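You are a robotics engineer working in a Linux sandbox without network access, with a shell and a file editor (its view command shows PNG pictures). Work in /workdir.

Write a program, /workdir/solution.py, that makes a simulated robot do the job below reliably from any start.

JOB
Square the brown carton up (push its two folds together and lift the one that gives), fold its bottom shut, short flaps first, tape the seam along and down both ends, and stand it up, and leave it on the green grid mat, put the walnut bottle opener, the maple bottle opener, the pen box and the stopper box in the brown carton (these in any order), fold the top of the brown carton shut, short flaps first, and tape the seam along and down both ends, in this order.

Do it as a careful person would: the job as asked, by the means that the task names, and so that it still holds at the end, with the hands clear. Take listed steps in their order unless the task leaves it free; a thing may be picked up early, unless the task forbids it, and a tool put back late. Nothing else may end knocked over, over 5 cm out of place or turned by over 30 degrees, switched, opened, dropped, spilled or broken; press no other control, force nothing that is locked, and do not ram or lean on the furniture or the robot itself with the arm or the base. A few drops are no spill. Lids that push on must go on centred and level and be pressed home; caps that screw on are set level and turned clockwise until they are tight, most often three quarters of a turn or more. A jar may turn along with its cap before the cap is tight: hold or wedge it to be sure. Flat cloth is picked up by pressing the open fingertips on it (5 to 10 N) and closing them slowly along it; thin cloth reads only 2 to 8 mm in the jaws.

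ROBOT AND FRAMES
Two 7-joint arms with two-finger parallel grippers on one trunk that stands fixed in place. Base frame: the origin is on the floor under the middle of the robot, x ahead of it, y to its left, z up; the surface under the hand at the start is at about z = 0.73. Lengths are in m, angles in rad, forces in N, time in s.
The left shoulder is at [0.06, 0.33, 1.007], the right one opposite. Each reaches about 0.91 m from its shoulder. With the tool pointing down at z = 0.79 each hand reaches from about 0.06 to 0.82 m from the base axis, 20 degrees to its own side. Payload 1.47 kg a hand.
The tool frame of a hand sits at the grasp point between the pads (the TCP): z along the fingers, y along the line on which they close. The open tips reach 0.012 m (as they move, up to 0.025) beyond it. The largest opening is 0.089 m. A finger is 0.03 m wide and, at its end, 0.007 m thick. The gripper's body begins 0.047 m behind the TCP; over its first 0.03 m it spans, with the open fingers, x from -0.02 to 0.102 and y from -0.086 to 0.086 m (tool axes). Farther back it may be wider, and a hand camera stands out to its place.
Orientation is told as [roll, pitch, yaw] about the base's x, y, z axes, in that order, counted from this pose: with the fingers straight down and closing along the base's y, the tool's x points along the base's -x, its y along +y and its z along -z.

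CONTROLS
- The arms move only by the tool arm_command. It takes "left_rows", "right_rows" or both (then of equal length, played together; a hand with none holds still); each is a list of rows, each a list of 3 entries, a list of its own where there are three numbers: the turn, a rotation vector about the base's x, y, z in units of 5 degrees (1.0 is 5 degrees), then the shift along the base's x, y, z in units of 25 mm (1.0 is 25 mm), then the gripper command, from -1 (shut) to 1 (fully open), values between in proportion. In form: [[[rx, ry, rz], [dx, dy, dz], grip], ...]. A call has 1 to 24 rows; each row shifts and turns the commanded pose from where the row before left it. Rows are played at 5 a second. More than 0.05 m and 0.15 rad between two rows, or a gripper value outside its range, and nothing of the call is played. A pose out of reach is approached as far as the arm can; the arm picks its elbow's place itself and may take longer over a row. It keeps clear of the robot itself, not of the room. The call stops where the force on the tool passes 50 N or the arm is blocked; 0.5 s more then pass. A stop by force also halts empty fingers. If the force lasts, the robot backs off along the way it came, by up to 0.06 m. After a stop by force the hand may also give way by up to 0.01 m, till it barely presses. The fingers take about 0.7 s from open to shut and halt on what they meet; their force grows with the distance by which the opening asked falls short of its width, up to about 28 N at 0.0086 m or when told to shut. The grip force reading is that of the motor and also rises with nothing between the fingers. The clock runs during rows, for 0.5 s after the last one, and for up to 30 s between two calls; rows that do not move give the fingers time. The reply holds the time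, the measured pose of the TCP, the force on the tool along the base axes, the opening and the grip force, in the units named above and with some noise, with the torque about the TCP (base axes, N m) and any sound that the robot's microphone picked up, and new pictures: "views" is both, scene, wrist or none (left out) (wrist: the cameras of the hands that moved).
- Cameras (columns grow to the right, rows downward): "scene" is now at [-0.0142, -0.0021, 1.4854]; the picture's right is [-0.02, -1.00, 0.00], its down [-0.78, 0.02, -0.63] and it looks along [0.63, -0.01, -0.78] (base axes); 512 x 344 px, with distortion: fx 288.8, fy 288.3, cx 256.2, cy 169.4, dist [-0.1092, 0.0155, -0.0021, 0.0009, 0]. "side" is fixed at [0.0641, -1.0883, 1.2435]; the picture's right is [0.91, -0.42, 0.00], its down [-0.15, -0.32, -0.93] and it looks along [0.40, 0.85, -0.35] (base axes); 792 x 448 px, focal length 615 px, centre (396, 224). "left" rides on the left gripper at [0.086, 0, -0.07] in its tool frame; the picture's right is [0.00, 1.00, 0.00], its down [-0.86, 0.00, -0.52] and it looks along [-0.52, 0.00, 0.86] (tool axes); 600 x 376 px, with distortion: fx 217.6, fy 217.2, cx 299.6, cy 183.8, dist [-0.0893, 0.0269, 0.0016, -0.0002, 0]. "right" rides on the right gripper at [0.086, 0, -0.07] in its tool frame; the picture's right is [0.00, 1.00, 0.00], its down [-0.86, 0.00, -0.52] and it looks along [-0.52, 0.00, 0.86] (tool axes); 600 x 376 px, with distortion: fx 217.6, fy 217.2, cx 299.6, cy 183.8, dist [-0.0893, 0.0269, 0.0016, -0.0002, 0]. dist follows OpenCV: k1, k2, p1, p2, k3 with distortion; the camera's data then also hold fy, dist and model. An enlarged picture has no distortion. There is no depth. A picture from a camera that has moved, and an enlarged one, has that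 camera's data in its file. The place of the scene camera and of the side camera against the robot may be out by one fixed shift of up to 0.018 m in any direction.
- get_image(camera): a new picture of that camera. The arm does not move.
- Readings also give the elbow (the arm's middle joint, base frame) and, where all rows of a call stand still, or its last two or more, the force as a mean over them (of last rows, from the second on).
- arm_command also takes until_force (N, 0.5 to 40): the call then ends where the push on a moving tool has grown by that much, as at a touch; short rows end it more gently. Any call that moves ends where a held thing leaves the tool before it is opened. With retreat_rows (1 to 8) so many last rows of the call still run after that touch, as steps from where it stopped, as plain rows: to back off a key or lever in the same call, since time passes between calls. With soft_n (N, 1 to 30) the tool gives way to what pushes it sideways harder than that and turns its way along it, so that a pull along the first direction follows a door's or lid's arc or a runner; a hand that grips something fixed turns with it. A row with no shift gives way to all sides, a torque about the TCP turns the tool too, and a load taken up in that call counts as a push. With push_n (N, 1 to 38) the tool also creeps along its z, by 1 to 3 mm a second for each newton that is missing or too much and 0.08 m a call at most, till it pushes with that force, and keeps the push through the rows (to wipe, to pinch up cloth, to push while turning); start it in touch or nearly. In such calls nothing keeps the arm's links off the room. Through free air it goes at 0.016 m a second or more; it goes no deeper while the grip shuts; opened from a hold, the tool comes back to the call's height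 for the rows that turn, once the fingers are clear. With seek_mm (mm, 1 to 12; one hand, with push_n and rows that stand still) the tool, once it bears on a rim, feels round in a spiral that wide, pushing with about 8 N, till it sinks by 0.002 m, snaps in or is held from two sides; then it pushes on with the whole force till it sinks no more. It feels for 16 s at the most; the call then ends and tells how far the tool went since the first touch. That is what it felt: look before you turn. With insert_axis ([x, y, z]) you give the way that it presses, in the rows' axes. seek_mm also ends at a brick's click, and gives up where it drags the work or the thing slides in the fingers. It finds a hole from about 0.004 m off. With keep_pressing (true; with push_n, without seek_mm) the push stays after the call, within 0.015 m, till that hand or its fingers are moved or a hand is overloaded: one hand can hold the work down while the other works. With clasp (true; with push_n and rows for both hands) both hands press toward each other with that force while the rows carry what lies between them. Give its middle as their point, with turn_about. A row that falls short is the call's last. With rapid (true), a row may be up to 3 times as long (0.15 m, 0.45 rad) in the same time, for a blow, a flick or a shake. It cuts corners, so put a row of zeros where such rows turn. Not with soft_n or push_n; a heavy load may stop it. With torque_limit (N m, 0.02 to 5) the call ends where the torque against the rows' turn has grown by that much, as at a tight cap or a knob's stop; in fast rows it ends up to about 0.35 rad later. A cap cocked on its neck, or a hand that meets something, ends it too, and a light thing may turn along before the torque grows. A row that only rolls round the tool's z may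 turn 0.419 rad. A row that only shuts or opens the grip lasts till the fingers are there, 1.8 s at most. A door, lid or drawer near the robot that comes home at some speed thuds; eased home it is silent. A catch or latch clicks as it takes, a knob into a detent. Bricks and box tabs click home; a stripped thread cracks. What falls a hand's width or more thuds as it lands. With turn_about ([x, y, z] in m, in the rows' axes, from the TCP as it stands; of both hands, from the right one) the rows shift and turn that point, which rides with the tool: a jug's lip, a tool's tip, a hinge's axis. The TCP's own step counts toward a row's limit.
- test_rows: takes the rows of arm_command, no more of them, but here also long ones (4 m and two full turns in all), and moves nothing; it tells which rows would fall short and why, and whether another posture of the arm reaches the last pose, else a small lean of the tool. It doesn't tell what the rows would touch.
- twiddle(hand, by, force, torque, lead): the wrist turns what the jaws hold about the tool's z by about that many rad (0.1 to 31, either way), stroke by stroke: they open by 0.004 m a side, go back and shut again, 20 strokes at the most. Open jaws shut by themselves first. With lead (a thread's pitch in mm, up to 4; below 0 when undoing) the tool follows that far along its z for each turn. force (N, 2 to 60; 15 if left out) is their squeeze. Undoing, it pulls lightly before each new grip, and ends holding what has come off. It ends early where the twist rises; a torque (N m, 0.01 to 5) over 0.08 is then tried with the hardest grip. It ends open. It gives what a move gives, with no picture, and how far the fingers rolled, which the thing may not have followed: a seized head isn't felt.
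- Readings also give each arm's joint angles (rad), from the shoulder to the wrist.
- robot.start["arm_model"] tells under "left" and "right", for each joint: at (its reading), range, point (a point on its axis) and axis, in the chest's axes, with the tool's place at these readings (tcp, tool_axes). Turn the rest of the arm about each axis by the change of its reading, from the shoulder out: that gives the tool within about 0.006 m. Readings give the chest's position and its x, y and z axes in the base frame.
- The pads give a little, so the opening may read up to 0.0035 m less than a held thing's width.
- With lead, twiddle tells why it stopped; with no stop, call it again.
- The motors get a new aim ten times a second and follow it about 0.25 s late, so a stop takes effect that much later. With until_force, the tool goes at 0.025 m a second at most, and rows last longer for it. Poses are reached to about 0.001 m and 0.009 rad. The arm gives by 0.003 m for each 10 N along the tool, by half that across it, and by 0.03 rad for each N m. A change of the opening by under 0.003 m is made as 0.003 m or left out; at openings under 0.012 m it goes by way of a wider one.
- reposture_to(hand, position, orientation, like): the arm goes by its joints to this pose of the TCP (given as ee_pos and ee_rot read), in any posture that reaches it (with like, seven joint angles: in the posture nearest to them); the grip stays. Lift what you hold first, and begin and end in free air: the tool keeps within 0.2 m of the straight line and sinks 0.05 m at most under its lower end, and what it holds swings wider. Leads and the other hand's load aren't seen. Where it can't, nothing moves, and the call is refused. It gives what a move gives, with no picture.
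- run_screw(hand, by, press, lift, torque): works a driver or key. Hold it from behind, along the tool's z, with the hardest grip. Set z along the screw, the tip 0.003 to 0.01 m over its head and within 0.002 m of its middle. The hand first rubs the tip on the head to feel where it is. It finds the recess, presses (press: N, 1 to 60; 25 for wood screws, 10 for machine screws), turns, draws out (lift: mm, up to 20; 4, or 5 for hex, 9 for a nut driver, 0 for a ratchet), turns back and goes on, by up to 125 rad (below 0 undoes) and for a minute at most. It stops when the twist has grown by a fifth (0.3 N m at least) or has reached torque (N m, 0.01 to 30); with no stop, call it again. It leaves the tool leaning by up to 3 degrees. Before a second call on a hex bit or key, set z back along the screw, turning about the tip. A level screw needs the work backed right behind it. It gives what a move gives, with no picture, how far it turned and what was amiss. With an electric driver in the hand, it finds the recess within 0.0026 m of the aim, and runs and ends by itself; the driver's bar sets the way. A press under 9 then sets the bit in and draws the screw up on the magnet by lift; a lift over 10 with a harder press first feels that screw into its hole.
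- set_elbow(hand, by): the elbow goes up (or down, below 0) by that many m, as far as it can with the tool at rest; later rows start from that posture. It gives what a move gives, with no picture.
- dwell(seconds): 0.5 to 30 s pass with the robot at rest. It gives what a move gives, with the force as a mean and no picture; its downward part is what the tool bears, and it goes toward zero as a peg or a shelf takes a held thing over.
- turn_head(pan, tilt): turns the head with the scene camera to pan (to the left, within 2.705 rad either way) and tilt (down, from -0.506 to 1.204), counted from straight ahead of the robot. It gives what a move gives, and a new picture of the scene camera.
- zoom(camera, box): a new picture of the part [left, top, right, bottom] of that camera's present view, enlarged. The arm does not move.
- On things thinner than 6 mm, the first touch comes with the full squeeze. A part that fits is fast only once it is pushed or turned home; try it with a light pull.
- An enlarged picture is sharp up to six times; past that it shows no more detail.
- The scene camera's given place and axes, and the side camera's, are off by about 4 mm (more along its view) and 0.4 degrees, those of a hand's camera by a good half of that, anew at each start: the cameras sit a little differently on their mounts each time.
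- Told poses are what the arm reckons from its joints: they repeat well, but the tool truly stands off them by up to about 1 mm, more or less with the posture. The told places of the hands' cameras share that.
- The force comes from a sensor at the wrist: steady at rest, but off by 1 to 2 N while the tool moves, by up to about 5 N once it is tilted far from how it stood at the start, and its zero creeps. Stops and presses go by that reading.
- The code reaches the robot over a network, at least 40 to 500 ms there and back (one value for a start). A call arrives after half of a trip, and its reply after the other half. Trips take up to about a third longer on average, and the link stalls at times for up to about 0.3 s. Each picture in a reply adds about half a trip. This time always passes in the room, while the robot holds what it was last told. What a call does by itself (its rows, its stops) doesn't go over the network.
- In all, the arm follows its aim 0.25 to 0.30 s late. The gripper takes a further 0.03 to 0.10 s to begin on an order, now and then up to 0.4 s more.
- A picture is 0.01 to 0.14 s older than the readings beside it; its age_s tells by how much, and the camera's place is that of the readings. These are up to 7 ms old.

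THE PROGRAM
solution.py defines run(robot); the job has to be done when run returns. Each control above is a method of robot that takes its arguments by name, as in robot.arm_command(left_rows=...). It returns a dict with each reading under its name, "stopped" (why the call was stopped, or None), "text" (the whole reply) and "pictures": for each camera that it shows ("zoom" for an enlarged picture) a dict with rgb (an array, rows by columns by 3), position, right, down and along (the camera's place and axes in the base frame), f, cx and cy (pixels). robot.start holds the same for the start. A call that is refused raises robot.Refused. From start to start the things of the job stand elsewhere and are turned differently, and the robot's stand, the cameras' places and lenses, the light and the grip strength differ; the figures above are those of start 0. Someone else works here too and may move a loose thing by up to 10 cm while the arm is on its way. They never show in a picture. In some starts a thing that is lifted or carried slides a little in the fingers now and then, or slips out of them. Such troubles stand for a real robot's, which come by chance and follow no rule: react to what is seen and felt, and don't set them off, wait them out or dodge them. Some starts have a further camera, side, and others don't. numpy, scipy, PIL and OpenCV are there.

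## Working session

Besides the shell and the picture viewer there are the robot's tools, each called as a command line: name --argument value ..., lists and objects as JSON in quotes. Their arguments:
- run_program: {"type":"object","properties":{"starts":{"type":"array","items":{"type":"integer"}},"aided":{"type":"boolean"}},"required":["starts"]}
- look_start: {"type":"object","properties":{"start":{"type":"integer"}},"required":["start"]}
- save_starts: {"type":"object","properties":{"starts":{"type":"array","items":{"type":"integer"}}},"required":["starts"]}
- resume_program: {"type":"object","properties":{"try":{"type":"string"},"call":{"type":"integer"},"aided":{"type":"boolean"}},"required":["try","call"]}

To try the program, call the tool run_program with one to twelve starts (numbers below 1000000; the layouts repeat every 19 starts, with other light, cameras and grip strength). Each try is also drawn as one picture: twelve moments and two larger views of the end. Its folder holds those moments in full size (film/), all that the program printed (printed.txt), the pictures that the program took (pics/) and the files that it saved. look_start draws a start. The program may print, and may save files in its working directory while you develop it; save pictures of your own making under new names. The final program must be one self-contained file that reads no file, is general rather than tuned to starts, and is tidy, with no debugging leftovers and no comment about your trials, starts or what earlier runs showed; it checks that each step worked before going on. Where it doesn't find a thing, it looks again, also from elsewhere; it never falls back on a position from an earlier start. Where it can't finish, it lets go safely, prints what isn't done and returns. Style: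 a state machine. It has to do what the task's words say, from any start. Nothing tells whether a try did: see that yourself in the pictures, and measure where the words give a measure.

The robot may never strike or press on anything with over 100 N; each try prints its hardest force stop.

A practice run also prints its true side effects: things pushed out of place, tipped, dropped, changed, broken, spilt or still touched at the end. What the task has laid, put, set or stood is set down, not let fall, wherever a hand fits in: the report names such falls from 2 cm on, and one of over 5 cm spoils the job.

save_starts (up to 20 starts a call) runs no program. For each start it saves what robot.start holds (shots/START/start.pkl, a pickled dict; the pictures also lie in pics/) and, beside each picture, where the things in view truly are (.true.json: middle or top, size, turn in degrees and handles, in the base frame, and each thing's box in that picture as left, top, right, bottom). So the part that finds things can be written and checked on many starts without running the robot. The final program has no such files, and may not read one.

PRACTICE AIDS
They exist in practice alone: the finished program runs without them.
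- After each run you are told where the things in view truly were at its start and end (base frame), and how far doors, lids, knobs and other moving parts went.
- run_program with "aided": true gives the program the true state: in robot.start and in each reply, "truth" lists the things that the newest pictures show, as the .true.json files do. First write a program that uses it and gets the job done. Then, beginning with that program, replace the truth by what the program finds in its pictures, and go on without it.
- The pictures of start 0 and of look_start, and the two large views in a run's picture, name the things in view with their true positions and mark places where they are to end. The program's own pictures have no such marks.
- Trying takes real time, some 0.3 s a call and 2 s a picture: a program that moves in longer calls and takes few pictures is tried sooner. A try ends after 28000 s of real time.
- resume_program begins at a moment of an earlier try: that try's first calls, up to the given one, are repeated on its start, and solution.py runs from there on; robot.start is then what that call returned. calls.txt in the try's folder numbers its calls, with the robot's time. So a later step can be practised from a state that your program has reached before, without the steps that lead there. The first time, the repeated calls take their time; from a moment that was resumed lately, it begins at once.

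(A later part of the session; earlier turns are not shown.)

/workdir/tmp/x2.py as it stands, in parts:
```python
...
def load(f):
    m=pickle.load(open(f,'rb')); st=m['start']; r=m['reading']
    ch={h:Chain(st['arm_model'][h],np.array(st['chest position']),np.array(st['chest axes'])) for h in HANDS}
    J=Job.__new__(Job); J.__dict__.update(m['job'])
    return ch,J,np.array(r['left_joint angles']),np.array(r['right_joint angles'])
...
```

```bash
cd /workdir && ls runs/075_start140 | head -80; ls runs/075_start140/pics | tail -50 | head -20; cat tools/pp.py; cat dev.py
```

```text
calls.txt
film
film.png
log.txt
m000_survey.pkl
m011_find_things.pkl
m016_make_room.pkl
m026_make_room.pkl
m027_square.pkl
m046_upend.pkl
m056_overfold.pkl
m065_short_flaps.pkl
m074_long_flaps.pkl
m082_shut.pkl
m087_take_gun.pkl
m095_lift_gun.pkl
m102_first_end.pkl
m124_seam.pkl
m130_last_end.pkl
m135_down_end.pkl
m141_leave_seam.pkl
m146_leave_seam.pkl
m147_review_gun.pkl
m156_review_gun.pkl
m164_review_gun.pkl
m172_review_gun.pkl
m180_review_gun.pkl
m188_review_gun.pkl
m196_review_gun.pkl
m204_review_gun.pkl
m212_review_gun.pkl
m220_review_gun.pkl
m228_review_gun.pkl
m236_review_gun.pkl
m244_give_up.pkl
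m244_review_gun.pkl
m247_stop.pkl
p095_gun.pkl
p102_gun.pkl
p104_gun.pkl
pics
printed.txt
s145_leave_seam.json
s145_leave_seam.png
s155_review_gun.json
s155_review_gun.png
s163_review_gun.json
s163_review_gun.png
s171_review_gun.json
s171_review_gun.png
s179_review_gun.json
s179_review_gun.png
s187_review_gun.json
s187_review_gun.png
s195_review_gun.json
s195_review_gun.png
s203_review_gun.json
s203_review_gun.png
s211_review_gun.json
s211_review_gun.png
s219_review_gun.json
s219_review_gun.png
s227_review_gun.json
s227_review_gun.png
s235_review_gun.json
s235_review_gun.png
s243_review_gun.json
s243_review_gun.png
solution.py
v012_maple.pkl
v013_stopper.pkl
v014_walnut.pkl
v015_pen.pkl
v016_tape.pkl
v017_lying.pkl
v027_lying.pkl
v030_lying.pkl
v047_lying.pkl
v057_standing.pkl
v066_standing.pkl
236_zoom.json
236_zoom.png
239_zoom.json
239_zoom.png
240_zoom.json
240_zoom.png
242_right.json
242_right.png
244_zoom.json
244_zoom.png
248_zoom.json
248_zoom.png
249_zoom.json
249_zoom.png
251_right.json
251_right.png
253_zoom.json
253_zoom.png
256_zoom.json
256_zoom.png
"""montage of the raw views in some pkl files: pp.py width cols files"""
import sys,pickle; sys.path.insert(0,'/workdir')
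import dev,numpy as np,cv2
W,C=int(sys.argv[1]),int(sys.argv[2]); ims=[]
for f in sys.argv[3:]:
    f,_,k=f.partition(':'); V=pickle.load(open(f,'rb'))['views']
    for v in (V if not k else [V[int(k)]]):
        im=v['picture']['rgb']; s=min(W/im.shape[1],W*0.66/im.shape[0]); im=cv2.resize(im,None,fx=s,fy=s,interpolation=cv2.INTER_AREA if s<1 else cv2.INTER_CUBIC)
        t=np.zeros((int(W*0.66)+1,W+1,3),np.uint8); t[:im.shape[0],:im.shape[1]]=im; cv2.putText(t,f.split('/')[-2][4:]+' '+f.split('/')[-1][:-4]+' '+v['camera'][0],(4,14),0,0.45,(255,255,0),1); ims.append(t)
ims+=[ims[0]*0]*(-len(ims)%C)
cv2.imwrite('/workdir/tmp/m.png',np.vstack([np.hstack(ims[i:i+C]) for i in range(0,len(ims),C)])[...,::-1])
"""development harness: logging, truth, state save/restore"""
import sys,os,pickle,json,time,traceback; sys.path.insert(0,'/workdir')
import numpy as np, main as M, lib
from main import *
M.Place.flipped=False
np.set_printoptions(precision=4,suppress=True,linewidth=220)
CAMS=pickle.load(open('/workdir/shots/0/start.pkl','rb'))
LO,HI=np.array(CAMS['arm_model']['left']['range']).T
SHOWQ=False
class Spy:
    """wraps the robot: counts calls, keeps the truth, logs"""
    def __init__(s,robot,n0=0):
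        s._r=robot; s.start=robot.start; s.Refused=robot.Refused; s.n=n0; s.truth={}; s.seen=set(); s.last=robot.start; s.note(robot.start); s.showq=SHOWQ; s.at={}; s.job=None; s.goods=True; s.prev=None; s.log=open('log.txt','w')
    def note(s,r):
        if r.get('truth'): s.seen={t['name'] for t in r['truth']}
        for t in r.get('truth') or []: s.truth[t['name']]=t
        if 'left_ee_pos' in r: s.last=r
    def moved(s):
        """loose things that changed place, and the place of held things in the hand"""
        o=''; job=s.job
        for n in(*GOODS,'red tape gun','green grid mat'):
            if n not in s.seen: continue
            t=s.truth[n]; p=np.array(t.get('centre',t.get('top'))); hand=None
            for h,(name,_) in (job.arms.loads.items() if job else()):
                if name in n: hand=h
            if hand:
                R=Rotation.from_euler('xyz',s.last[hand+'_ee_rot']).as_matrix()@HAND_DOWN; p=R.T@(p-s.last[hand+'_ee_pos'])
            k=(hand,p,t['yaw']); old=s.at.get(n)
            if old is None or old[0]!=hand or np.linalg.norm(old[1]-p)>(0.003 if hand else 0.005) or (not hand and abs((old[2]-k[2]+90)%180-90)>4):
                s.at[n]=k
                if old: o+=f" [{n.split()[-2] if 'gun' in n else n[:3]} {'in' if hand else 'at'} {np.round(p*1000).astype(int).tolist()}{'' if hand else ' y%.0f t%s'%(t['yaw'],t.get('tilt'))}]"
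        return o
    def rol(s):
        J=s.job; t=s.truth.get('red tape gun')
        if not(J and J.hold and 'right' in J.arms.loads and getattr(J,'now','') in('first_end','down_end')): return ''
        old=J.arms.reading; J.arms.reading=s.last; a=J.roller_place(); p,R=J.arms.pose('right'); J.arms.reading=old; o=f' rol {a[0]*1e3:.1f} {a[1]*1e3:.1f} {a[2]:.0f}'
        if 'red tape gun' in s.seen:
            c=np.array(t['centre']); z=-R[:,2]; e=c-np.array(t['handles'][0]); e=unit(e); z=unit(z-e*(z@e)); x=turn(z,-np.degrees(np.arctan2(0.0173,0.0933)))@e; y=np.cross(z,x)
            q=J.box.local(c+0.1432*x-0.051*y); o+=f' true {q[1]*1e3:.1f} {(q[2]-TOP)*1e3:.1f} x{q[0]*1e3:.1f}'
        return o
    def ang(s):
        T=s.truth
        if 'brown carton' not in T: return ''
        a=' '.join(''.join(w[0] for w in n.split()[2:])[:2]+'%d'%t['now']+('' if n in s.seen else '?') for n,t in sorted(T.items()) if 'now' in t and t['now'] and not n.endswith(('back wall','right wall')) and abs(t['now'])>2.5)
        if s.goods and T['brown carton']['centre'][2]<0.79 and 'pen box' in T:
            c=T['brown carton']; B=Place(*c['centre'],c['yaw']+90)
            for n in GOODS:
                d=B.axes.T@(np.array(T[n]['centre'])-B.at(-0.077,0,-0.05))
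                if abs(d[0])<0.08 and abs(d[1])<0.12 and n in s.seen: a+=f" {n[:3]}{np.round(d*1000).astype(int).tolist()}/{(T[n]['yaw']-B.yaw+45)%90-45:.0f}/{T[n].get('tilt')}"
        c=T['brown carton']; a+=' c%s y%s t%s'%(c['centre'],c['yaw'],c['tilt']); k=a.replace('?',''); same=k==getattr(s,'prev',None); s.prev=k; return '' if same else a
    def __getattr__(s,name):
        f=getattr(s._r,name)
        def call(**k):
            s.n+=1
            try: r=f(**k)
            except s.Refused as e:
                print(s.n,name,'REFUSED',e,file=s.log,flush=True); raise
            s.note(r)
            if name in('arm_command','reposture_to','set_elbow'):
                fr=sys._getframe(1)
                while fr.f_back and not isinstance(fr.f_locals.get('self'),M.Job) and fr.f_code.co_filename.endswith('main.py'): fr=fr.f_back
                o=f"{s.n} {fr.f_code.co_name}:{fr.f_lineno} t{r['clock']:.0f}"
                for h in HANDS:
                    if not(h+'_rows' in k or k.get('hand')==h):
                        if np.linalg.norm(r[h+'_ft_force'])>3: o+=f" {h[0]}{np.linalg.norm(r[h+'_ft_force']):.0f}N"
                    else:
                        q=np.array(r[h+'_joint angles']); m=np.minimum(q-LO,HI-q)
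                        o+=f" {h[0].upper()}{np.round(r[h+'_ee_pos'],3).tolist()} F{np.round(r[h+'_ft_force'],1).tolist()} w{r[h+'_gripper_width']*1000:.0f}".replace(', ',' ')
                        if m.min()<0.25: o+=f' !J{m.argmin()+1}={q[m.argmin()]:.2f}'
                        if (name=='reposture_to' and k.get('hand')==h) or (s.showq and h+'_rows' in k): o+=(' q'+str(np.round(q,1).tolist())+' e'+str(np.round(r[h+'_elbow'],2).tolist())).replace(', ',' ')
                ex=[l[:260] if 'reach' in l else l[:90] for l in r['text'].split('\n') if l and not l.startswith(('clock','left_','right_','chest','head','left joints','right joints','stops so far'))]
                print(o+s.rol(),s.ang()+s.moved(),*ex,file=s.log,flush=True)
            return r
        return call
def tplace(t,flip=False):
    yaw=t['yaw']+(90 if t['size'][1]>t['size'][0] else 0)
    return Place(*t['centre'],yaw)
def true_place(T,name):
    try:
        if name in GOODS: return tplace(T[name])
        if name==GUN: return Place(*T['red tape gun']['centre'],T['red tape gun']['yaw'])
        t=T['brown carton']; sh=T['brown carton left wall']['now']
        if name!='standing carton': return Place(*t['centre'][:2],TABLE,t['yaw']+90,sh)
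        l,r=(np.array(T[f'brown carton {h} wall']['centre']) for h in HANDS)
        if (l-r)[1]<0: l,r=r,l
        d=l-r; return Place(*(l+r)/2,np.degrees(np.arctan2(d[1],d[0]))-90,sh)
    except KeyError: return None
RealEyes=M.Eyes
class TruthEyes(RealEyes):
    """the real eyes, with every look saved and compared with the truth"""
    def view(s,camera,picture):
        v=RealEyes.view(s,camera,picture); v.rec=dict(camera=camera,picture=picture,balls=s.arms.balls(camera),white=v.white,fault=s.faults[camera]); s.recs=getattr(s,'recs',[])+[v.rec]; return v
    def peek(s,name,hands,shape=None):
        s.recs=[]
        for h in hands: s.glance(h)
        if shape is not None: s.zoom(np.vstack(shape)*(1,1,0)+(0,0,s.arms.point['right'][2]-0.05),0.08)
        pickle.dump(dict(name=name,views=s.recs,truth=s.robot.truth,box=s.robot.job.box,pose={h:s.arms.pose(h) for h in HANDS},reading={k:v for k,v in s.arms.reading.items() if k!='pictures'}),open(f'p{s.robot.n:03d}_{name}.pkl','wb')); s.recs=[]
    def gun_in_hand(s):
        s.recs=[]; n=None
        try: n=RealEyes.gun_in_hand(s); return n
        finally:
            t=s.robot.truth.get('red tape gun'); p,R=s.arms.pose('right'); o=''
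            if t: c=R.T@(np.array(t['centre'])-p); e=R.T@(np.array(t['handles'][0])-p)-c; o=f"true {np.round(c*1000,1)} {np.degrees(np.arctan2(e[2],e[0])):.1f}"
            print('   hold',None if n is None else np.round(n*[1e3,1e3,1e3,1,1],1),o,file=s.robot.log,flush=True)
            pickle.dump(dict(views=s.recs,truth=s.robot.truth,pose={h:s.arms.pose(h) for h in HANDS}),open(f'p{s.robot.n:03d}_gun.pkl','wb')); s.recs=[]
    def tape_shares(s,box,hand):
        s.recs=[]; r=RealEyes.tape_shares(s,box,hand); print('   tape',hand,np.round(r,2),file=s.robot.log,flush=True)
        pickle.dump(dict(views=s.recs,truth=s.robot.truth,box=box),open(f'p{s.robot.n:03d}_tape.pkl','wb')); s.recs=[]; return r
    def contents(s,box):
        s.recs=[]; r=RealEyes.contents(s,box); pickle.dump(dict(views=s.recs,truth=s.robot.truth,box=box,map=r),open(f'p{s.robot.n:03d}_inside.pkl','wb')); s.recs=[]; return r
    def calibrate(s,views):
        m=RealEyes.calibrate(s,views); t=s.robot.truth.get('green grid mat'); pickle.dump(dict(views=s.recs,truth=s.robot.truth),open('v_cal.pkl','wb')); s.recs=[]
        print('   cal',np.round((m.point-t['top'])[:2]*1000,1) if t else m.point,round(m.yaw,2),{c[0]:np.round(f*1000,1).tolist() for c,f in s.faults.items()},file=s.robot.log); return m
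    def seek(s,name,views,guess,*a,**k):
        r=None; s.recs=[]
        try: r=RealEyes.seek(s,name,views,guess,*a,**k); return r
        finally:
            t=true_place(s.robot.truth,name); pickle.dump(dict(name=name,views=s.recs,guess=guess,true=t,truth=s.robot.truth,got=r),open(f'v{s.robot.n:03d}_{name.split()[0]}.pkl','wb'))
            o='none' if r is None else f"q{r.score:.2f} {np.round(r.form).astype(int).tolist()} "+(f"at {np.round(r.place.point[:2],3)} {r.place.yaw:.0f}" if t is None else f"err {np.round((r.place.point-t.point)[:2]*1000,1)} {(r.place.yaw-t.yaw+90)%180-90:.1f} sh{t.shear:.0f}")
            print('   see',name,s.recs[-1]['camera'] if s.recs else '',len(s.recs),o,file=s.robot.log,flush=True); s.recs=[]
def snap(job,name,pt=None,rad=0.2,cam='side'):
    pt=job.box.point+0.04*EZ if pt is None else pt
    c=CAMS['pictures'][cam]; u=lib.proj(c,pt); d=(pt-c['position'])@c['along']; k=c['f']*rad/d; H,W=c['rgb'].shape[:2]
    try: lib.save(job.robot.zoom(camera=cam,box=[int(b) for b in(max(0,u[0]-k*W/H),max(0,u[1]-k),min(W,u[0]+k*W/H),min(H,u[1]+k))])['pictures']['zoom'],name)
    except job.robot.Refused: pass
SKIP=('robot','arms','eyes')
def drive(robot,resume=None,state='survey',until='stop',truth=True,snaps=True,after=None,force=None,patch=None):
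    mem=pickle.load(open(resume,'rb')) if resume else None
    spy=Spy(robot,mem['n'] if mem else 0)
    M.Eyes=TruthEyes
    if mem: spy.start=dict(mem['start'],**{k:v for k,v in robot.start.items() if k!='pictures'}); spy.start.update({k:v for k,v in mem['reading'].items() if k not in robot.start})
    job=spy.job=M.Job(spy)
    if mem:
        job.__dict__.update(mem['job']); job.arms.point,job.arms.axes,job.arms.opening,job.arms.loads=mem['arms']; state=mem['state']; spy.truth={**mem['truth'],**spy.truth}
        job.eyes.__dict__.update(mem.get('eyes',{})); state=force or state; job.__dict__.update(patch or {})
    t0=time.time(); said=[]; M.print=lambda *a:print(*a,file=spy.log) if a[0].startswith('   ') else (said.append(a),print('!!',*a),print('!!',*a,file=spy.log))
    try:
        while True:
            pickle.dump(dict(n=spy.n,state=state,job={k:v for k,v in job.__dict__.items() if k not in SKIP},arms=(job.arms.point,job.arms.axes,job.arms.opening,job.arms.loads),truth=spy.truth,
                eyes={k:v for k,v in job.eyes.__dict__.items() if k not in('robot','r','arms','recs')},
                reading={k:v for k,v in job.arms.reading.items() if k!='pictures'},start={k:v for k,v in spy.start.items() if k!='pictures'}),open(f'm{spy.n:03d}_{state}.pkl','wb'))
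            if state in(until,'stop'): break
            print(f'{spy.n}:{state}',end=' '); print('==',state,file=spy.log)
            old=job.now=state; nf=len(said); state=job.step(state)
            if (snaps or len(said)>nf and state!='stop') and job.box is not None: snap(job,f's{spy.n:03d}_{old}')
        if after: after(job)
    except Trouble as e:
        print('TROUBLE',e); print('TROUBLE',e,file=spy.log); snap(job,'s999',job.mat.point+0.15*EZ,0.3)
    except Exception: traceback.print_exc(file=sys.stdout)
    spy.log.close(); print('real',round(time.time()-t0))
    return job
```

```bash
cd /workdir && tools/py tools/pp.py 560 3 runs/075_start140/v155_tape.pkl 2>&1 || tools/py tools/pp.py 560 3 $(ls runs/075_start140/v15*_tape.pkl | head -1); grep -n "down_end" runs/075_start140/log.txt | head -1; awk '/== down_end/,/== review_gun/' runs/075_start140/log.txt | cut -c1-260 | head -24; tools/py - <<E
import pickle
m=pickle.load(open('runs/075_start140/m247_stop.pkl','rb')) if 0 else None
import dev
m=pickle.load(open('runs/075_start140/m247_stop.pkl','rb'))
print(m['truth']['red tape gun'])
m=pickle.load(open('runs/075_start140/m087_take_gun.pkl','rb'))
print(m['truth']['red tape gun'])
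E
```

```text
146:== down_end
== down_end
136 down_end:1432 t338 l11N R[0.5 0.134 0.993] F[-0.7 2.2 -4.2] w22 rol 126.2 -10.3 70 true 124.9 -12.3 x-0.6 bb90 fb90 lb89 lw89 rb89 c[0.505, -0.174, 0.854] y-76.0 t90
137 down_end:1434 t340 l11N R[0.501 0.132 0.993] F[-1.4 4.1 -4.0] w22 rol 124.6 -11.0 70 true 122.7 -12.3 x-0.2 bb90 fb90 lb89 lw89 rb89 c[0.506, -0.175, 0.854] y-76.0 t90 heard: rip
138 down_end:1434 t341 l10N R[0.501 0.132 0.993] F[-1.4 5.0 -3.7] w22 rol 124.2 -11.3 69 true 121.8 -12.3 x-0.4 
139 down_end:1436 t344 l10N R[0.501 0.131 0.962] F[-1.4 5.0 -4.0] w22 !J6=-1.41 rol 124.0 -42.6 69 true 122.8 -45.5 x-0.4 bb90 fb90 lb89 lw89 rb89 c[0.505, -0.175, 0.854] y-76.0 t90 heard: rip
140 down_end:1439 t346 l10N R[0.512 0.088 1.015] F[-0.8 2.2 -4.1] w22 rol 123.0 -41.3 50 true 121.6 -43.1 x1.7 bb90 fb90 lb89 lw89 rb89 c[0.505, -0.176, 0.854] y-76.0 t90
141 down_end:1439 t348 l10N R[0.518 0.064 1.033] F[-0.4 2.7 -4.0] w22 rol 123.2 -41.2 41 true 123.1 -43.7 x1.5  heard: snap
== leave_seam
142 leave_seam:1451 t351 l10N R[0.5 0.136 0.994] F[-0.3 -0.2 -4.6] w22 
143 leave_seam:1453 t352 L[0.583 -0.159 0.95] F[0.2 0.2 0.3] w45 r4N bb90 fb90 lb89 lw89 rb89 c[0.503, -0.175, 0.854] y-76.0 t90
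144 leave_seam:1454 t356 L[0.55 0.33 1.2] F[0.5 0.1 0.1] w45 r4N 
145 leave_seam:1456 t362 R[0.654 -0.532 1.07] F[-0.1 0.2 -0.3] w0  [tape in [-217, 166, 0]] stopped in row 24 (right hand): the held thing left the tool; the commanded pose is now th
!! leave_seam: the tape gun slipped out of the right hand
== leave_seam
147 leave_seam:1456 t366 R[0.623 -0.611 0.955] F[-0.4 0.0 0.5] w0  [tape at [647, -578, 776] y90 t90]
== review_gun
{'name': 'red tape gun', 'centre': [0.647, -0.578, 0.776], 'size': [0.307, 0.125, 0.058], 'yaw': 90.0, 'tilt': 90, 'foot_top_z': [0.654, 0.898], 'handles': [[0.648, -0.67, 0.752]]}
{'name': 'red tape gun', 'centre': [0.651, -0.436, 0.759], 'size': [0.307, 0.125, 0.058], 'yaw': -17.0, 'tilt': 0, 'foot_top_z': [0.73, 0.788], 'handles': [[0.556, -0.426, 0.759]]}
```

View /workdir/tmp/m.png

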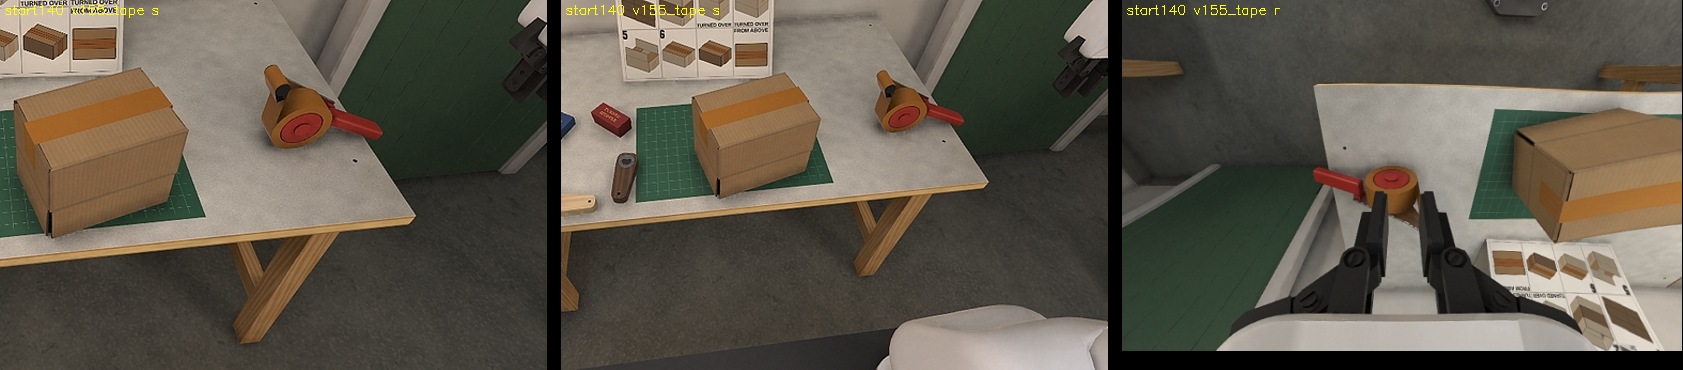

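```bash
cd /workdir && awk '/== first_end/,0' runs/075_start129/log.txt | cut -c1-250 | head -48; ls runs/075_start129/v*tape.pkl; tools/py tools/pp.py 500 3 $(ls runs/075_start129/v*_tape.pkl | sed -n 3,8p)
```

```text
== first_end
90 first_end:1384 t213 l6N R[0.623 -0.452 1.007] F[-0.9 -2.3 4.4] w0 rol -154.7 -29.7 -40 bb87 fb87 lb89 lw89 rb89 c[0.476, -0.17, 0.854] y-76.0 t90 stopped in row 12 (right hand): the held thing left the tool; the commanded pose is now th
!! first_end: the tape gun slipped out of the right hand
== leave_seam
92 leave_seam:1451 t215 l7N R[0.629 -0.477 1.011] F[-1.1 -1.9 4.3] w0 bb86 fb87 lb89 lw89 rb89 c[0.476, -0.17, 0.854] y-76.0 t90
93 leave_seam:1456 t218 l7N R[0.624 -0.61 0.954] F[0.2 -1.6 3.3] w0 
== review_gun
94 back_off:920 t220 l7N R[0.624 -0.61 0.954] F[0.3 -1.3 3.2] w20 
95 back_off:924 t222 l6N R[0.592 -0.593 1.041] F[0.4 -1.5 3.2] w20 
96 back_off:925 t225 l7N R[0.36 -0.56 1.12] F[0.0 0.0 0.2] w20 q[0.0 -0.4 -0.5 1.9 -0.2 1.6 -0.5] e[-0.01 -0.36 1.3] bb86 fb87 lb89 lw90 rb89 c[0.476, -0.17, 0.854] y-76.0 t90
   see tape gun scene 1 q0.68 [1] err [-107.9   17.9] 36.6 sh90
== take_gun
98 take_gun:1328 t229 l7N R[0.498 -0.675 1.051] F[-0.1 0.1 0.3] w20 
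99 take_gun:1329 t231 l6N R[0.549 -0.675 0.922] F[0.0 0.1 0.3] w20 q[-0.7 0.5 0.1 1.5 -0.0 1.1 0.7] e[0.2 -0.44 1.24] 
100 find_gun_below:1321 t233 l6N R[0.539 -0.637 0.908] F[-0.1 0.1 0.5] w89  [tape at [527, -539, 757] y108 t176]
   see tape gun right 1 q0.62 [1] err [-1.3 10.2] -1.7 sh90
102 take_gun:1335 t235 l7N R[0.547 -0.66 0.822] F[0.0 0.1 0.1] w50 
103 take_gun:1336 t238 l7N R[0.547 -0.66 0.762] F[0.1 0.3 0.3] w50 
104 take_gun:1338 t240 l7N R[0.546 -0.661 0.762] F[-0.1 -0.1 0.3] w22 
== flip_gun
105 flip_gun:1358 t247 l7N R[0.521 -0.571 1.033] F[0.0 0.1 -3.9] w22  [tape in [-77, -16, 120]]
106 flip_gun:1358 t248 l6N R[0.532 -0.613 1.06] F[0.0 0.0 0.3] w0 bb82 fb83 lb89 lw90 rb89 c[0.476, -0.17, 0.854] y-76.0 t90 stopped in row 4 (right hand): the held thing left the tool; the commanded pose is now the
!! flip_gun: the tape gun slipped out of the right hand
== review_gun
108 back_off:920 t250 l6N R[0.532 -0.612 1.06] F[0.0 0.0 0.4] w20 
109 back_off:925 t253 l6N R[0.36 -0.56 1.12] F[0.3 0.0 0.3] w20 q[0.0 -0.4 -0.5 1.9 -0.2 1.6 -0.5] e[-0.01 -0.36 1.29] 
   see tape gun scene 1 q0.84 [0] err [203.8 -73.3] -0.3 sh90
== take_gun
111 take_gun:1328 t256 l7N R[0.6 -0.575 1.051] F[-0.1 0.0 0.5] w20 
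112 take_gun:1329 t259 l6N R[0.711 -0.572 0.913] F[0.4 -0.1 0.9] w20 q[-0.4 0.6 0.1 1.5 -0.4 0.8 1.2] e[0.25 -0.4 1.22]  [tape at [717, -565, 759] y106 t0]
113 find_gun_below:1321 t260 l6N R[0.706 -0.541 0.888] F[0.6 -0.3 1.0] w89 
   see tape gun right 1 q0.98 [1] err [-54.6  40.7] 73.7 sh90
115 take_gun:1335 t265 l6N R[0.53 -0.507 0.822] F[0.1 -0.1 0.3] w50 
116 take_gun:1336 t268 l6N R[0.531 -0.507 0.761] F[0.2 0.0 0.2] w50 
117 take_gun:1338 t270 l6N R[0.532 -0.507 0.762] F[0.2 0.1 0.3] w0 
!! take_gun: the right hand did not get hold of the tape gun
== review_gun
119 back_off:920 t272 l6N R[0.532 -0.507 0.762] F[0.0 0.0 0.1] w20 
120 back_off:924 t275 l6N R[0.531 -0.507 1.04] F[0.2 0.0 0.0] w20 
121 back_off:925 t280 l6N R[0.359 -0.56 1.12] F[0.2 0.1 0.3] w20 q[0.0 -0.4 -0.5 1.9 -0.2 1.6 -0.5] e[-0.01 -0.36 1.3] 
   see tape gun scene 1 q0.84 [0] err [ 1.9 -1.2] 0.7 sh90
== take_gun
123 take_gun:1328 t284 l6N R[0.601 -0.574 1.05] F[0.2 -0.1 0.2] w20 
124 take_gun:1329 t287 l6N R[0.71 -0.573 0.913] F[0.3 -0.2 1.1] w20 q[-0.4 0.6 0.1 1.5 -0.4 0.8 1.2] e[0.25 -0.4 1.22] 
125 find_gun_below:1321 t288 l7N R[0.706 -0.54 0.888] F[0.6 -0.1 1.1] w89 
   see tape gun right 1 q1.00 [1] err [-54.4  40.4] 73.8 sh90
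127 take_gun:1335 t294 l7N R[0.532 -0.507 0.821] F[0.1 0.1 0.2] w50 
128 take_gun:1336 t297 l7N R[0.532 -0.507 0.761] F[0.2 0.1 0.3] w50 
runs/075_start129/v016_tape.pkl
runs/075_start129/v080_tape.pkl
runs/075_start129/v097_tape.pkl
runs/075_start129/v101_tape.pkl
runs/075_start129/v110_tape.pkl
runs/075_start129/v114_tape.pkl
runs/075_start129/v122_tape.pkl
runs/075_start129/v126_tape.pkl
runs/075_start129/v134_tape.pkl
runs/075_start129/v138_tape.pkl
runs/075_start129/v146_tape.pkl
runs/075_start129/v150_tape.pkl
runs/075_start129/v158_tape.pkl
runs/075_start129/v162_tape.pkl
runs/075_start129/v170_tape.pkl
runs/075_start129/v174_tape.pkl
runs/075_start129/v182_tape.pkl
runs/075_start129/v186_tape.pkl
runs/075_start129/v194_tape.pkl
runs/075_start129/v198_tape.pkl
runs/075_start129/v206_tape.pkl
runs/075_start129/v210_tape.pkl
runs/075_start129/v218_tape.pkl
runs/075_start129/v222_tape.pkl
runs/075_start129/v230_tape.pkl
```

View /workdir/tmp/m.png

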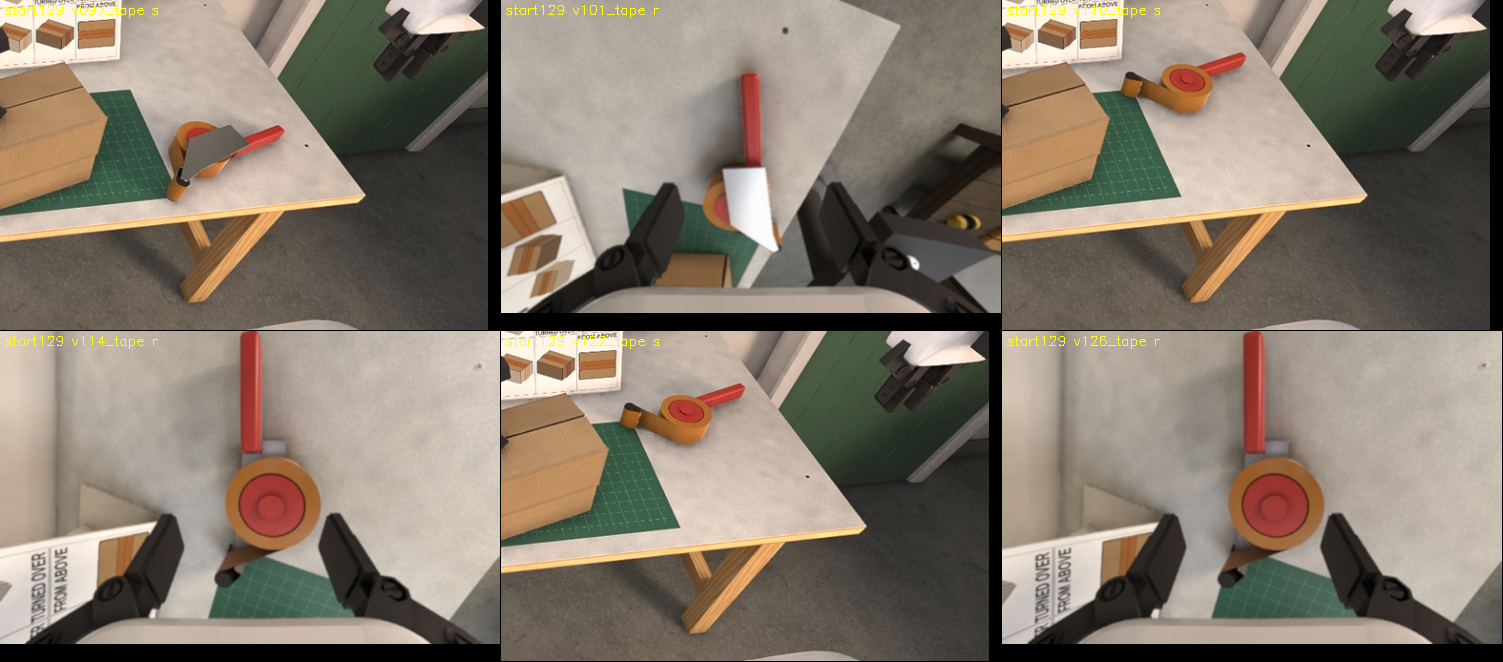

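```bash
cd /workdir && awk '/== turn_over/,0' runs/075_start147/log.txt | cut -c1-270 | sed -n 14,82p
```

```text
172 carry:1530 t395 L[0.513 -0.012 0.814] F[1.7 -0.5 1.1] w60 R[0.586 -0.288 0.813] F[0.6 -0.2 -0.7] w60 bb90 fb90 lb89 lw89 rb89 r7? c[0.624, -0.13, 0.78] y-75.0 t90 stopped in row 5 (left hand): the held thing left the tool; the commanded pose is now the 
173 carry:1530 t396 L[0.512 -0.007 0.814] F[1.9 -0.6 1.0] w60 R[0.589 -0.293 0.813] F[0.2 -0.5 0.0] w60 
174 carry:1531 t398 L[0.503 0.022 1.034] F[2.2 -0.8 0.9] w60 R[0.596 -0.322 1.034] F[0.4 -0.7 -0.4] w60 
175 turn_over:1539 t401 L[0.359 0.52 1.12] F[0.7 -0.4 -0.3] w60 q[-0.4 -0.4 -0.1 2.0 -0.0 1.6 -0.5] e[-0.0 0.31 1.3] 
176 turn_over:1539 t405 R[0.36 -0.56 1.12] F[0.3 -0.3 -0.5] w60 q[0.0 -0.4 -0.5 1.9 -0.2 1.6 -0.5] e[-0.01 -0.36 1.3] 
   see standing carton scene 1 q0.98 [90, 0, -1, 0, 1] err [1.2 0. ] 0.3 sh90
== seek_good
178 to_hub:1656 t407 L[0.521 0.18 0.98] F[1.4 -0.3 0.7] w60 q[-0.0 -0.1 0.2 2.2 0.6 0.9 -1.6] e[0.09 0.32 1.3] 
   see standing carton scene 1 q0.98 [90, 0, -1, 0, 1] err [ 1.2 -0. ] 0.3 sh90
180 look_in:1660 t410 L[0.544 -0.12 0.985] F[1.8 -0.5 1.2] w89 
182 go_on:1697 t413 L[0.521 0.181 0.981] F[1.5 -0.8 0.8] w89 
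183 seek_good:1691 t415 L[0.359 0.52 1.12] F[0.5 -0.3 -0.4] w89 q[-0.4 -0.4 -0.1 2.0 -0.0 1.6 -0.5] e[-0.0 0.31 1.3] 
   see maple bottle opener scene 1 q0.86 [] err [-1.5  0.3] 0.4 sh90
== pick
185 pick:1594 t418 L[0.426 0.209 0.961] F[0.6 0.1 -0.2] w89 q[0.1 -0.6 0.3 2.7 0.3 0.6 -0.1] e[-0.06 0.32 1.28] 
186 pick:1595 t419 L[0.456 0.198 0.869] F[1.0 -0.2 0.0] w70 
   see maple bottle opener left 1 q1.00 [] err [ 0.  -0.1] 0.5 sh90
188 pick:1603 t421 L[0.482 0.191 0.815] F[1.1 0.0 -0.5] w70 
189 pick:1604 t424 L[0.505 0.184 0.761] F[1.0 0.0 0.2] w70 
190 pick:1605 t426 L[0.505 0.184 0.761] F[0.9 0.0 0.1] w47 
191 pick:1609 t429 L[0.427 0.208 0.962] F[0.8 0.0 -1.0] w47  [map in [11, 0, 27]]
== stow
192 to_hub:1656 t431 L[0.521 0.181 0.98] F[1.4 -0.2 0.2] w47 q[-0.1 -0.1 0.2 2.2 0.6 0.9 -1.5] e[0.08 0.32 1.3] 
   see standing carton scene 1 q0.98 [90, 0, -1, 0, 1] err [ 1.3 -0.1] 0.3 sh90
194 reaching_in:1670 t434 L[0.556 -0.168 0.985] F[1.4 -0.4 0.1] w47 bb90? fb90 lb89? lw89 rb89 r7? map[3, -42, 237]/0/5 c[0.624, -0.13, 0.78] y-75.0 t90
195 reaching_in:1672 t442 L[0.543 -0.171 0.801] F[1.0 -0.9 0.0] w47 bb90 fb90 lb89 lw89? rb89 r7? map[-9, -41, 51]/7/10 c[0.621, -0.13, 0.78] y-75.0 t90
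196 set_down:1629 t444 L[0.543 -0.171 0.802] F[1.2 -0.5 0.3] w47 bb90 fb90 lb89 lw89? rb89 r7? map[-9, -41, 52]/7/10 c[0.621, -0.13, 0.78] y-75.0 t90
197 set_down:1630 t447 L[0.543 -0.171 0.772] F[1.2 -0.8 1.0] w47 bb90 fb90 lb89 lw89? rb89 r7? map[-9, -41, 22]/7/10 c[0.621, -0.13, 0.78] y-75.0 t90 stopped in row 13 (left hand): the force on the tool changed by as much as was asked; the 
198 set_down:1635 t448 L[0.543 -0.171 0.772] F[1.6 -0.3 0.7] w56 bb90 fb90 lb89 lw89? rb89 r7? map[-9, -41, 18]/3/0 c[0.618, -0.13, 0.78] y-75.0 t90 [map at [546, -192, 748] y18 t0]
199 stow:1714 t449 L[0.542 -0.166 0.782] F[1.5 -0.6 0.8] w56 bb90 fb90 lb89 lw89? rb89 r7? map[-10, -41, 18]/3/0 c[0.619, -0.129, 0.78] y-75.0 t90
200 reaching_in:1677 t453 L[0.556 -0.167 0.985] F[1.7 -0.6 1.2] w56 bb90? fb90 lb89? lw89 rb89 r7? map[-10, -41, 18]/3/0 c[0.622, -0.129, 0.78] y-76.0 t90
201 look_in:1660 t454 L[0.543 -0.12 0.985] F[1.5 -0.7 0.7] w89 
   patch 1157
203 go_on:1697 t457 L[0.521 0.181 0.98] F[1.4 -0.3 1.0] w89 
== pick
204 pick:1594 t459 L[0.676 0.207 0.981] F[0.5 -0.1 -0.5] w89 q[-0.1 0.6 0.4 1.2 -0.2 1.4 -2.0] e[0.27 0.33 1.22] 
205 pick:1595 t460 L[0.714 0.198 0.892] F[0.7 0.0 -0.4] w66 
   see stopper box left 1 q1.00 [] err [1.  0.5] -0.4 sh90
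207 pick:1603 t462 L[0.714 0.197 0.832] F[0.4 0.0 -0.2] w66 
208 pick:1604 t465 L[0.714 0.198 0.772] F[0.6 -0.2 -0.1] w66 
209 pick:1605 t467 L[0.714 0.197 0.772] F[0.5 -0.3 -0.1] w43 
210 pick:1609 t470 L[0.675 0.205 0.983] F[0.5 0.0 -0.7] w44  [sto in [4, -1, 59]]
== stow
211 to_hub:1656 t472 L[0.521 0.18 0.98] F[1.6 -0.5 0.1] w44 q[-0.1 -0.1 0.2 2.2 0.6 0.9 -1.6] e[0.09 0.32 1.3] 
   see standing carton scene 1 q1.00 [90, -2, -1, -1, 1] err [1.4 0.2] 0.1 sh90
213 reaching_in:1670 t475 L[0.544 -0.128 0.986] F[1.4 0.1 0.3] w44 bb90 fb90 lb89 lw89 rb89? r7? map[-10, -41, 18]/3/0 c[0.64, -0.265, 0.78] y-75.0 t90 [map at [567, -327, 748] y18 t0]
214 reaching_in:1672 t482 L[0.556 -0.115 0.839] F[0.3 -0.2 -0.8] w44 bb90 fb90 lb89 lw89 rb89 r7? map[-10, -41, 18]/3/0 c[0.643, -0.277, 0.78] y-75.0 t90 [map at [570, -339, 748] y18 t0] stopped in row 23 (left hand): the force on the tool changed by as much as was aske
215 reaching_in:1677 t485 L[0.544 -0.127 0.985] F[1.0 -0.7 0.0] w44 
!! stow: the left hand met something on its way into the carton
== review_goods
217 review_goods:967 t486 L[0.544 -0.127 0.98] F[1.5 -0.6 0.1] w44 
== fetch
218 fetch:1644 t489 L[0.502 0.185 0.981] F[0.3 -0.3 -1.4] w44 q[0.1 -0.0 0.2 2.0 0.0 1.1 0.0] e[0.1 0.32 1.3] 
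219 fetch:1645 t492 L[0.539 0.175 0.812] F[0.6 -0.3 -1.4] w43  [sto in [-14, -1, 48]]
220 set_down:1629 t494 L[0.539 0.175 0.812] F[0.5 -0.3 -1.3] w43 
221 set_down:1630 t495 L[0.539 0.175 0.81] F[0.5 -0.3 -1.2] w43  stopped in row 3 (left hand): the force on the tool changed by as much as was asked; the c
222 set_down:1629 t496 L[0.54 0.175 0.81] F[0.5 -0.2 -1.1] w43 
223 set_down:1630 t497 L[0.54 0.175 0.808] F[0.2 -0.2 -1.1] w43  stopped in row 3 (left hand): the force on the tool changed by as much as was asked; the c
224 set_down:1635 t499 L[0.539 0.175 0.808] F[0.2 -0.4 -0.5] w53  [sto at [528, 178, 749] y162 t0]
225 fetch:1647 t502 L[0.501 0.187 0.982] F[0.3 -0.5 -0.4] w53 
== pick
226 pick:1594 t502 L[0.501 0.187 0.982] F[0.3 -0.3 -0.6] w53 q[0.0 -0.0 0.3 2.0 0.0 1.1 0.0] e[0.1 0.31 1.3] 
227 pick:1595 t504 L[0.54 0.174 0.891] F[0.1 -0.1 -0.6] w66 
   see stopper box left 1 q0.71 [] err [-0.2  0.4] -0.7 sh90
229 pick:1603 t506 L[0.541 0.174 0.831] F[0.4 0.1 -0.3] w66 
230 pick:1604 t509 L[0.541 0.174 0.771] F[0.3 -0.1 -0.2] w66 
231 pick:1605 t511 L[0.541 0.174 0.771] F[0.4 -0.2 -0.3] w44 
232 pick:1609 t513 L[0.512 0.183 0.939] F[0.5 -0.6 -0.5] w0  [sto in [-3, 0, 190]] heard: thud stopped in row 8 (left hand): the held thing left the tool; the commanded pose is now the 
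!! pick: the stopper box slipped out of the left hand
```

```bash
cd /workdir && for f in runs/0{57,60,61,67,69,75}_*/log.txt; do grep -H -B1 -A12 "tape gun slipped" $f | grep -E "left the tool|slipped|tape at" | sed -E 's/runs\///; s/\/log.txt[-:]/ /; s/(bb|fb|lb|rb|lw|lt|rt|ft|bt)[-0-9]+\??//g; s/F\[[^]]*\]//; s/stopped in (row [0-9]+).*/\1/; s/c\[[^]]*\] y[-0-9.]+ t[0-9]+//; s/  +/ /g' | cut -c1-150; done
```

```text
057_sta 331 leave_seam:1330 t848 R[0.652 -0.558 1.063] w0 [tape in [-239, 176, 47]] heard: thud row 24
057_sta !! leave_seam: the tape gun slipped out of the right hand
057_sta 333 leave_seam:1330 t851 R[0.677 -0.591 1.092] w0 [tape at [673, -550, 759] y74 t0]
061_sta 130 leave_seam:1332 t327 R[0.677 -0.592 1.094] w0 [tape in [-306, 148, 83]] heard: thud row 3
061_sta !! leave_seam: the tape gun slipped out of the right hand
061_sta 132 leave_seam:1332 t328 R[0.677 -0.592 1.093] w0 [tape at [745, -509, 759] y89 t0] row 1
069_sta 138 put_gun:1415 t321 R[0.507 -0.574 0.843] w0 [tape in [-89, -2, 108]] row 7
069_sta !! put_gun: the tape gun slipped out of the right hand
069_sta 140 back_off:884 t323 R[0.507 -0.574 0.843] w20 [tape at [590, -499, 759] y-9 t0]
069_sta 86 lift_gun:1325 t202 l7N R[0.609 -0.477 0.89] w0 [tape in [-29, 3, 177]] row 9
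069_sta !! lift_gun: the tape gun slipped out of the right hand
069_sta 88 back_off:884 t204 l7N R[0.609 -0.477 0.89] w20 [tape at [639, -358, 759] y-5 t0]
069_sta 324 lift_gun:1325 t701 l8N R[0.617 -0.518 0.938] w0 heard: thud row 21
069_sta !! lift_gun: the tape gun slipped out of the right hand
069_sta 334 take_gun:1306 t720 l8N R[0.679 -0.494 0.822] w50 [tape at [707, -441, 759] y47 t0]
069_sta 284 lift_gun:1325 t681 l7N R[0.51 -0.601 0.888] w0 row 9
069_sta !! lift_gun: the tape gun slipped out of the right hand
069_sta 294 take_gun:1306 t700 l8N R[0.513 -0.528 0.822] w50 [tape at [573, -512, 759] y0 t0]
069_sta 391 put_gun:1414 t910 R[0.571 -0.694 0.984] w0 q[-0.5 0.2 -0.2 1.9 0.2 0.6 1.8] e[0.16 -0.39 1.28] [tape in [78, -57, 250]] heard: thud stoppe
069_sta !! put_gun: the tape gun slipped out of the right hand
069_sta 393 back_off:884 t913 R[0.571 -0.694 0.983] w20 [tape at [632, -828, 759] y-18 t0]
069_sta 406 put_gun:1414 t942 R[0.489 -0.606 0.947] w0 q[-0.6 0.0 -0.0 2.1 0.2 0.8 2.5] e[0.11 -0.37 1.3] [tape in [-34, -31, 199]] heard: thud stoppe
069_sta !! put_gun: the tape gun slipped out of the right hand
069_sta 408 back_off:884 t944 R[0.488 -0.608 0.946] w20 [tape at [561, -639, 759] y9 t0]
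069_sta 90 first_end:1335 t232 l6N R[0.625 -0.508 1.03] w0 rol -193.0 -5.7 -40 heard: thud row 11
069_sta !! first_end: the tape gun slipped out of the right hand
069_sta 99 take_gun:1300 t252 l6N R[0.725 -0.466 0.924] w20 q[-0.4 0.6 0.2 1.3 -0.1 1.0 1.4] e[0.27 -0.4 1.21] [tape at [733, -404, 759] y93 t0]
069_sta 294 lift_gun:1325 t708 l6N R[0.616 -0.548 0.951] w0 heard: thud row 24
069_sta !! lift_gun: the tape gun slipped out of the right hand
069_sta 304 take_gun:1306 t728 l6N R[0.662 -0.522 0.822] w50 [tape at [712, -485, 759] y22 t0]
069_sta 310 put_gun:1415 t742 l5N R[0.593 -0.551 0.809] w0 [tape in [-33, 31, 91]] row 8
069_sta !! put_gun: the tape gun slipped out of the right hand
069_sta 312 back_off:884 t744 l5N R[0.593 -0.551 0.809] w20 [tape at [628, -470, 759] y-4 t0]
069_sta 394 leave_seam:1407 t932 R[0.626 -0.608 0.954] w0 [tape in [-290, 109, 32]] row 8
069_sta !! leave_seam: the tape gun slipped out of the right hand
069_sta 396 leave_seam:1407 t936 R[0.624 -0.61 0.954] w0 [tape at [695, -330, 757] y13 t176]
075_sta 357 put_gun:1463 t852 R[0.618 -0.535 0.963] w0 q[-0.6 0.8 0.1 1.0 0.5 1.8 2.5] e[0.26 -0.47 1.17] [tape in [-38, -54, 220]] stopped (right han
075_sta !! put_gun: the tape gun slipped out of the right hand
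075_sta 359 back_off:920 t855 R[0.618 -0.536 0.962] w20 [tape at [653, -435, 759] y-24 t0]
075_sta 90 first_end:1384 t213 l6N R[0.623 -0.452 1.007] w0 rol -154.7 -29.7 -40 row 12
075_sta !! first_end: the tape gun slipped out of the right hand
075_sta 100 find_gun_below:1321 t233 l6N R[0.539 -0.637 0.908] w89 [tape at [527, -539, 757] y108 t176]
075_sta 106 flip_gun:1358 t248 l6N R[0.532 -0.613 1.06] w0 row 4
075_sta !! flip_gun: the tape gun slipped out of the right hand
075_sta 112 take_gun:1329 t259 l6N R[0.711 -0.572 0.913] w20 q[-0.4 0.6 0.1 1.5 -0.4 0.8 1.2] e[0.25 -0.4 1.22] [tape at [717, -565, 759] y106 t0]
075_sta 145 leave_seam:1456 t362 R[0.654 -0.532 1.07] w0 [tape in [-217, 166, 0]] row 24
075_sta !! leave_seam: the tape gun slipped out of the right hand
075_sta 147 leave_seam:1456 t366 R[0.623 -0.611 0.955] w0 [tape at [647, -578, 776] y90 t90]grep: runs/060_*/log.txt: No such file or directory
```

```bash
cd /workdir && strip(){ sed -E 's/(bb|fb|lb|rb|lw|lt|rt|ft|bt)[-0-9]+\??//g; s/; the commanded pose.*//; s/  +/ /g' | cut -c1-220; }; awk '/== shift_carton/,0' runs/075_start147/log.txt | head -12 | strip; for s in 114 118 124 135 151; do echo "--- $s"; grep -B7 -A9 -E "^!! (pick|stow)" runs/075_start$s/log.txt | grep -E "^!!|see (pen|sto|wal|map)|\[(pen|sto|wal|map) |stopped" | sed -E 's/(map|sto|wal|pen)\[[^]]*\]\/[-0-9]+\/[0-9]+//g; s/c\[[^]]*\] y[-0-9.]+ t[0-9]+//' | strip; done
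```

```text
== shift_carton
243 carry:1517 t533 L[0.517 -0.102 0.879] F[3.4 -0.6 2.1] w20 q[0.8 0.4 -0.2 2.1 2.1 0.8 -2.5] e[0.19 0.22 1.25] 
244 reposture_to REFUSED it found no way there; nothing moved
245 carry:1517 t536 l4N R[0.521 -0.446 1.009] F[0.2 0.1 0.0] w80 q[-0.3 0.2 -0.1 1.6 0.2 1.6 -1.3] e[0.17 -0.36 1.28] 
246 reposture_to REFUSED it found no way there; nothing moved
247 carry:1517 t538 l4N R[0.572 -0.38 0.935] F[0.0 -0.6 -0.5] w80 q[-0.4 0.5 0.2 1.5 0.4 1.6 -1.8] e[0.23 -0.4 1.24] 
248 reposture_to REFUSED it found no way there; nothing moved
249 carry:1517 t539 l4N R[0.592 -0.347 0.911] F[0.4 -0.7 -0.5] w80 q[-0.5 0.6 0.3 1.5 0.5 1.6 -2.0] e[0.25 -0.43 1.21] 
250 reposture_to REFUSED it found no way there; nothing moved
!! shift_carton: it found no way there; nothing moved
== review_carton
252 back_off:920 t541 L[0.518 -0.102 0.879] F[3.2 -0.6 2.0] w40 R[0.591 -0.348 0.911] F[0.4 -0.9 -0.5] w89 
--- 114
 see pen box left 1 q0.83 [] err [-0.2 1. ] -0.5 sh90
238 pick:1603 t570 L[0.615 0.304 0.816] F[-0.9 -0.3 0.6] w62 [pen at [657, 240, 743] y42 t0]
239 pick:1604 t574 L[0.633 0.285 0.761] F[-1.1 -0.5 0.7] w62 [pen at [683, 189, 743] y41 t0]
!! pick: the left hand did not get hold of the pen box
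--- 118
 see pen box left 1 q1.00 [] err [ 0.2 -0.1] 0.1 sh90
238 pick:1603 t636 L[0.603 0.292 0.816] F[-0.6 -1.9 0.8] w61 [pen at [576, 200, 743] y-179 t0]
239 pick:1604 t639 L[0.602 0.274 0.777] F[-1.1 -1.7 1.3] w61 stopped in row 11 (left hand): the force on the tool changed by as much as was asked; the 
!! pick: a hand met something on its way
--- 124
 see pen box left 1 q1.00 [] err [-0.1 1.1] -0.1 sh90
250 pick:1609 t584 L[0.512 0.314 0.962] F[-0.6 -0.9 0.4] w0 [pen in [-82, -2, 204]] heard: thud stopped in row 9 (left hand): the held thing left the tool
!! pick: the pen box slipped out of the left hand
252 back_off:920 t587 L[0.512 0.314 0.962] F[-0.4 -1.2 0.2] w20 R[0.36 -0.56 1.12] F[-0.3 0.1 0.3] w80 [pen at [513, 302, 743] y-180 t0]
--- 135
 see stopper box left 1 q0.57 [] err [ 2. -0.] 0.1 sh90
233 pick:1609 t514 L[0.686 0.009 0.868] F[-0.4 -0.2 0.0] w0 [sto in [-21, 6, 120]] stopped in row 6 (left hand): the held thing left the tool
!! pick: the stopper box slipped out of the left hand
235 back_off:920 t516 L[0.686 0.009 0.868] F[0.1 -0.3 -0.2] w20 R[0.36 -0.56 1.12] F[0.1 0.1 0.5] w80 [sto at [707, -3, 749] y37 t0]
 see stopper box left 1 q1.00 [] err [1.4 1.4] -0.0 sh90
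263 pick:1603 t570 L[0.603 0.123 0.832] F[0.2 -0.3 -0.4] w66 [sto at [596, 148, 749] y-92 t0]
264 pick:1604 t572 L[0.603 0.123 0.771] F[0.2 -0.5 -0.3] w66 [sto at [569, 197, 749] y-92 t0]
!! pick: the left hand did not get hold of the stopper box
309 reaching_in:1672 t666 L[0.591 -0.211 0.823] F[0.9 -0.3 -1.0] w42 [wal in [19, 0, 31]]
311 set_down:1630 t668 L[0.591 -0.211 0.819] F[0.6 0.5 0.0] w42 stopped in row 3 (left hand): the force on the tool changed by as much as was asked; the c
313 set_down:1630 t670 L[0.591 -0.211 0.818] F[0.9 0.4 -0.4] w42 stopped in row 3 (left hand): the force on the tool changed by as much as was asked; the c
!! stow: the walnut bottle opener met something on its way down
320 set_down:1630 t685 L[0.603 0.157 0.765] F[0.2 0.3 0.1] w42 [wal in [14, 1, 33]] stopped in row 14 (left hand): the force on the tool changed by as much as was asked; the 
321 set_down:1635 t687 L[0.603 0.157 0.765] F[0.1 -0.1 -0.5] w51 [wal at [602, 131, 741] y178 t0]
--- 151
 see pen box left 1 q0.92 [] err [ 0.2 -1.4] -0.3 sh90
251 pick:1603 t545 L[0.61 0.212 0.816] F[-0.3 0.9 0.3] w62 [pen at [645, 137, 743] y-163 t0]
252 pick:1604 t548 L[0.618 0.188 0.763] F[-0.2 0.6 0.4] w62 [pen at [670, 94, 743] y-163 t0]
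!! pick: the left hand did not get hold of the pen box
```

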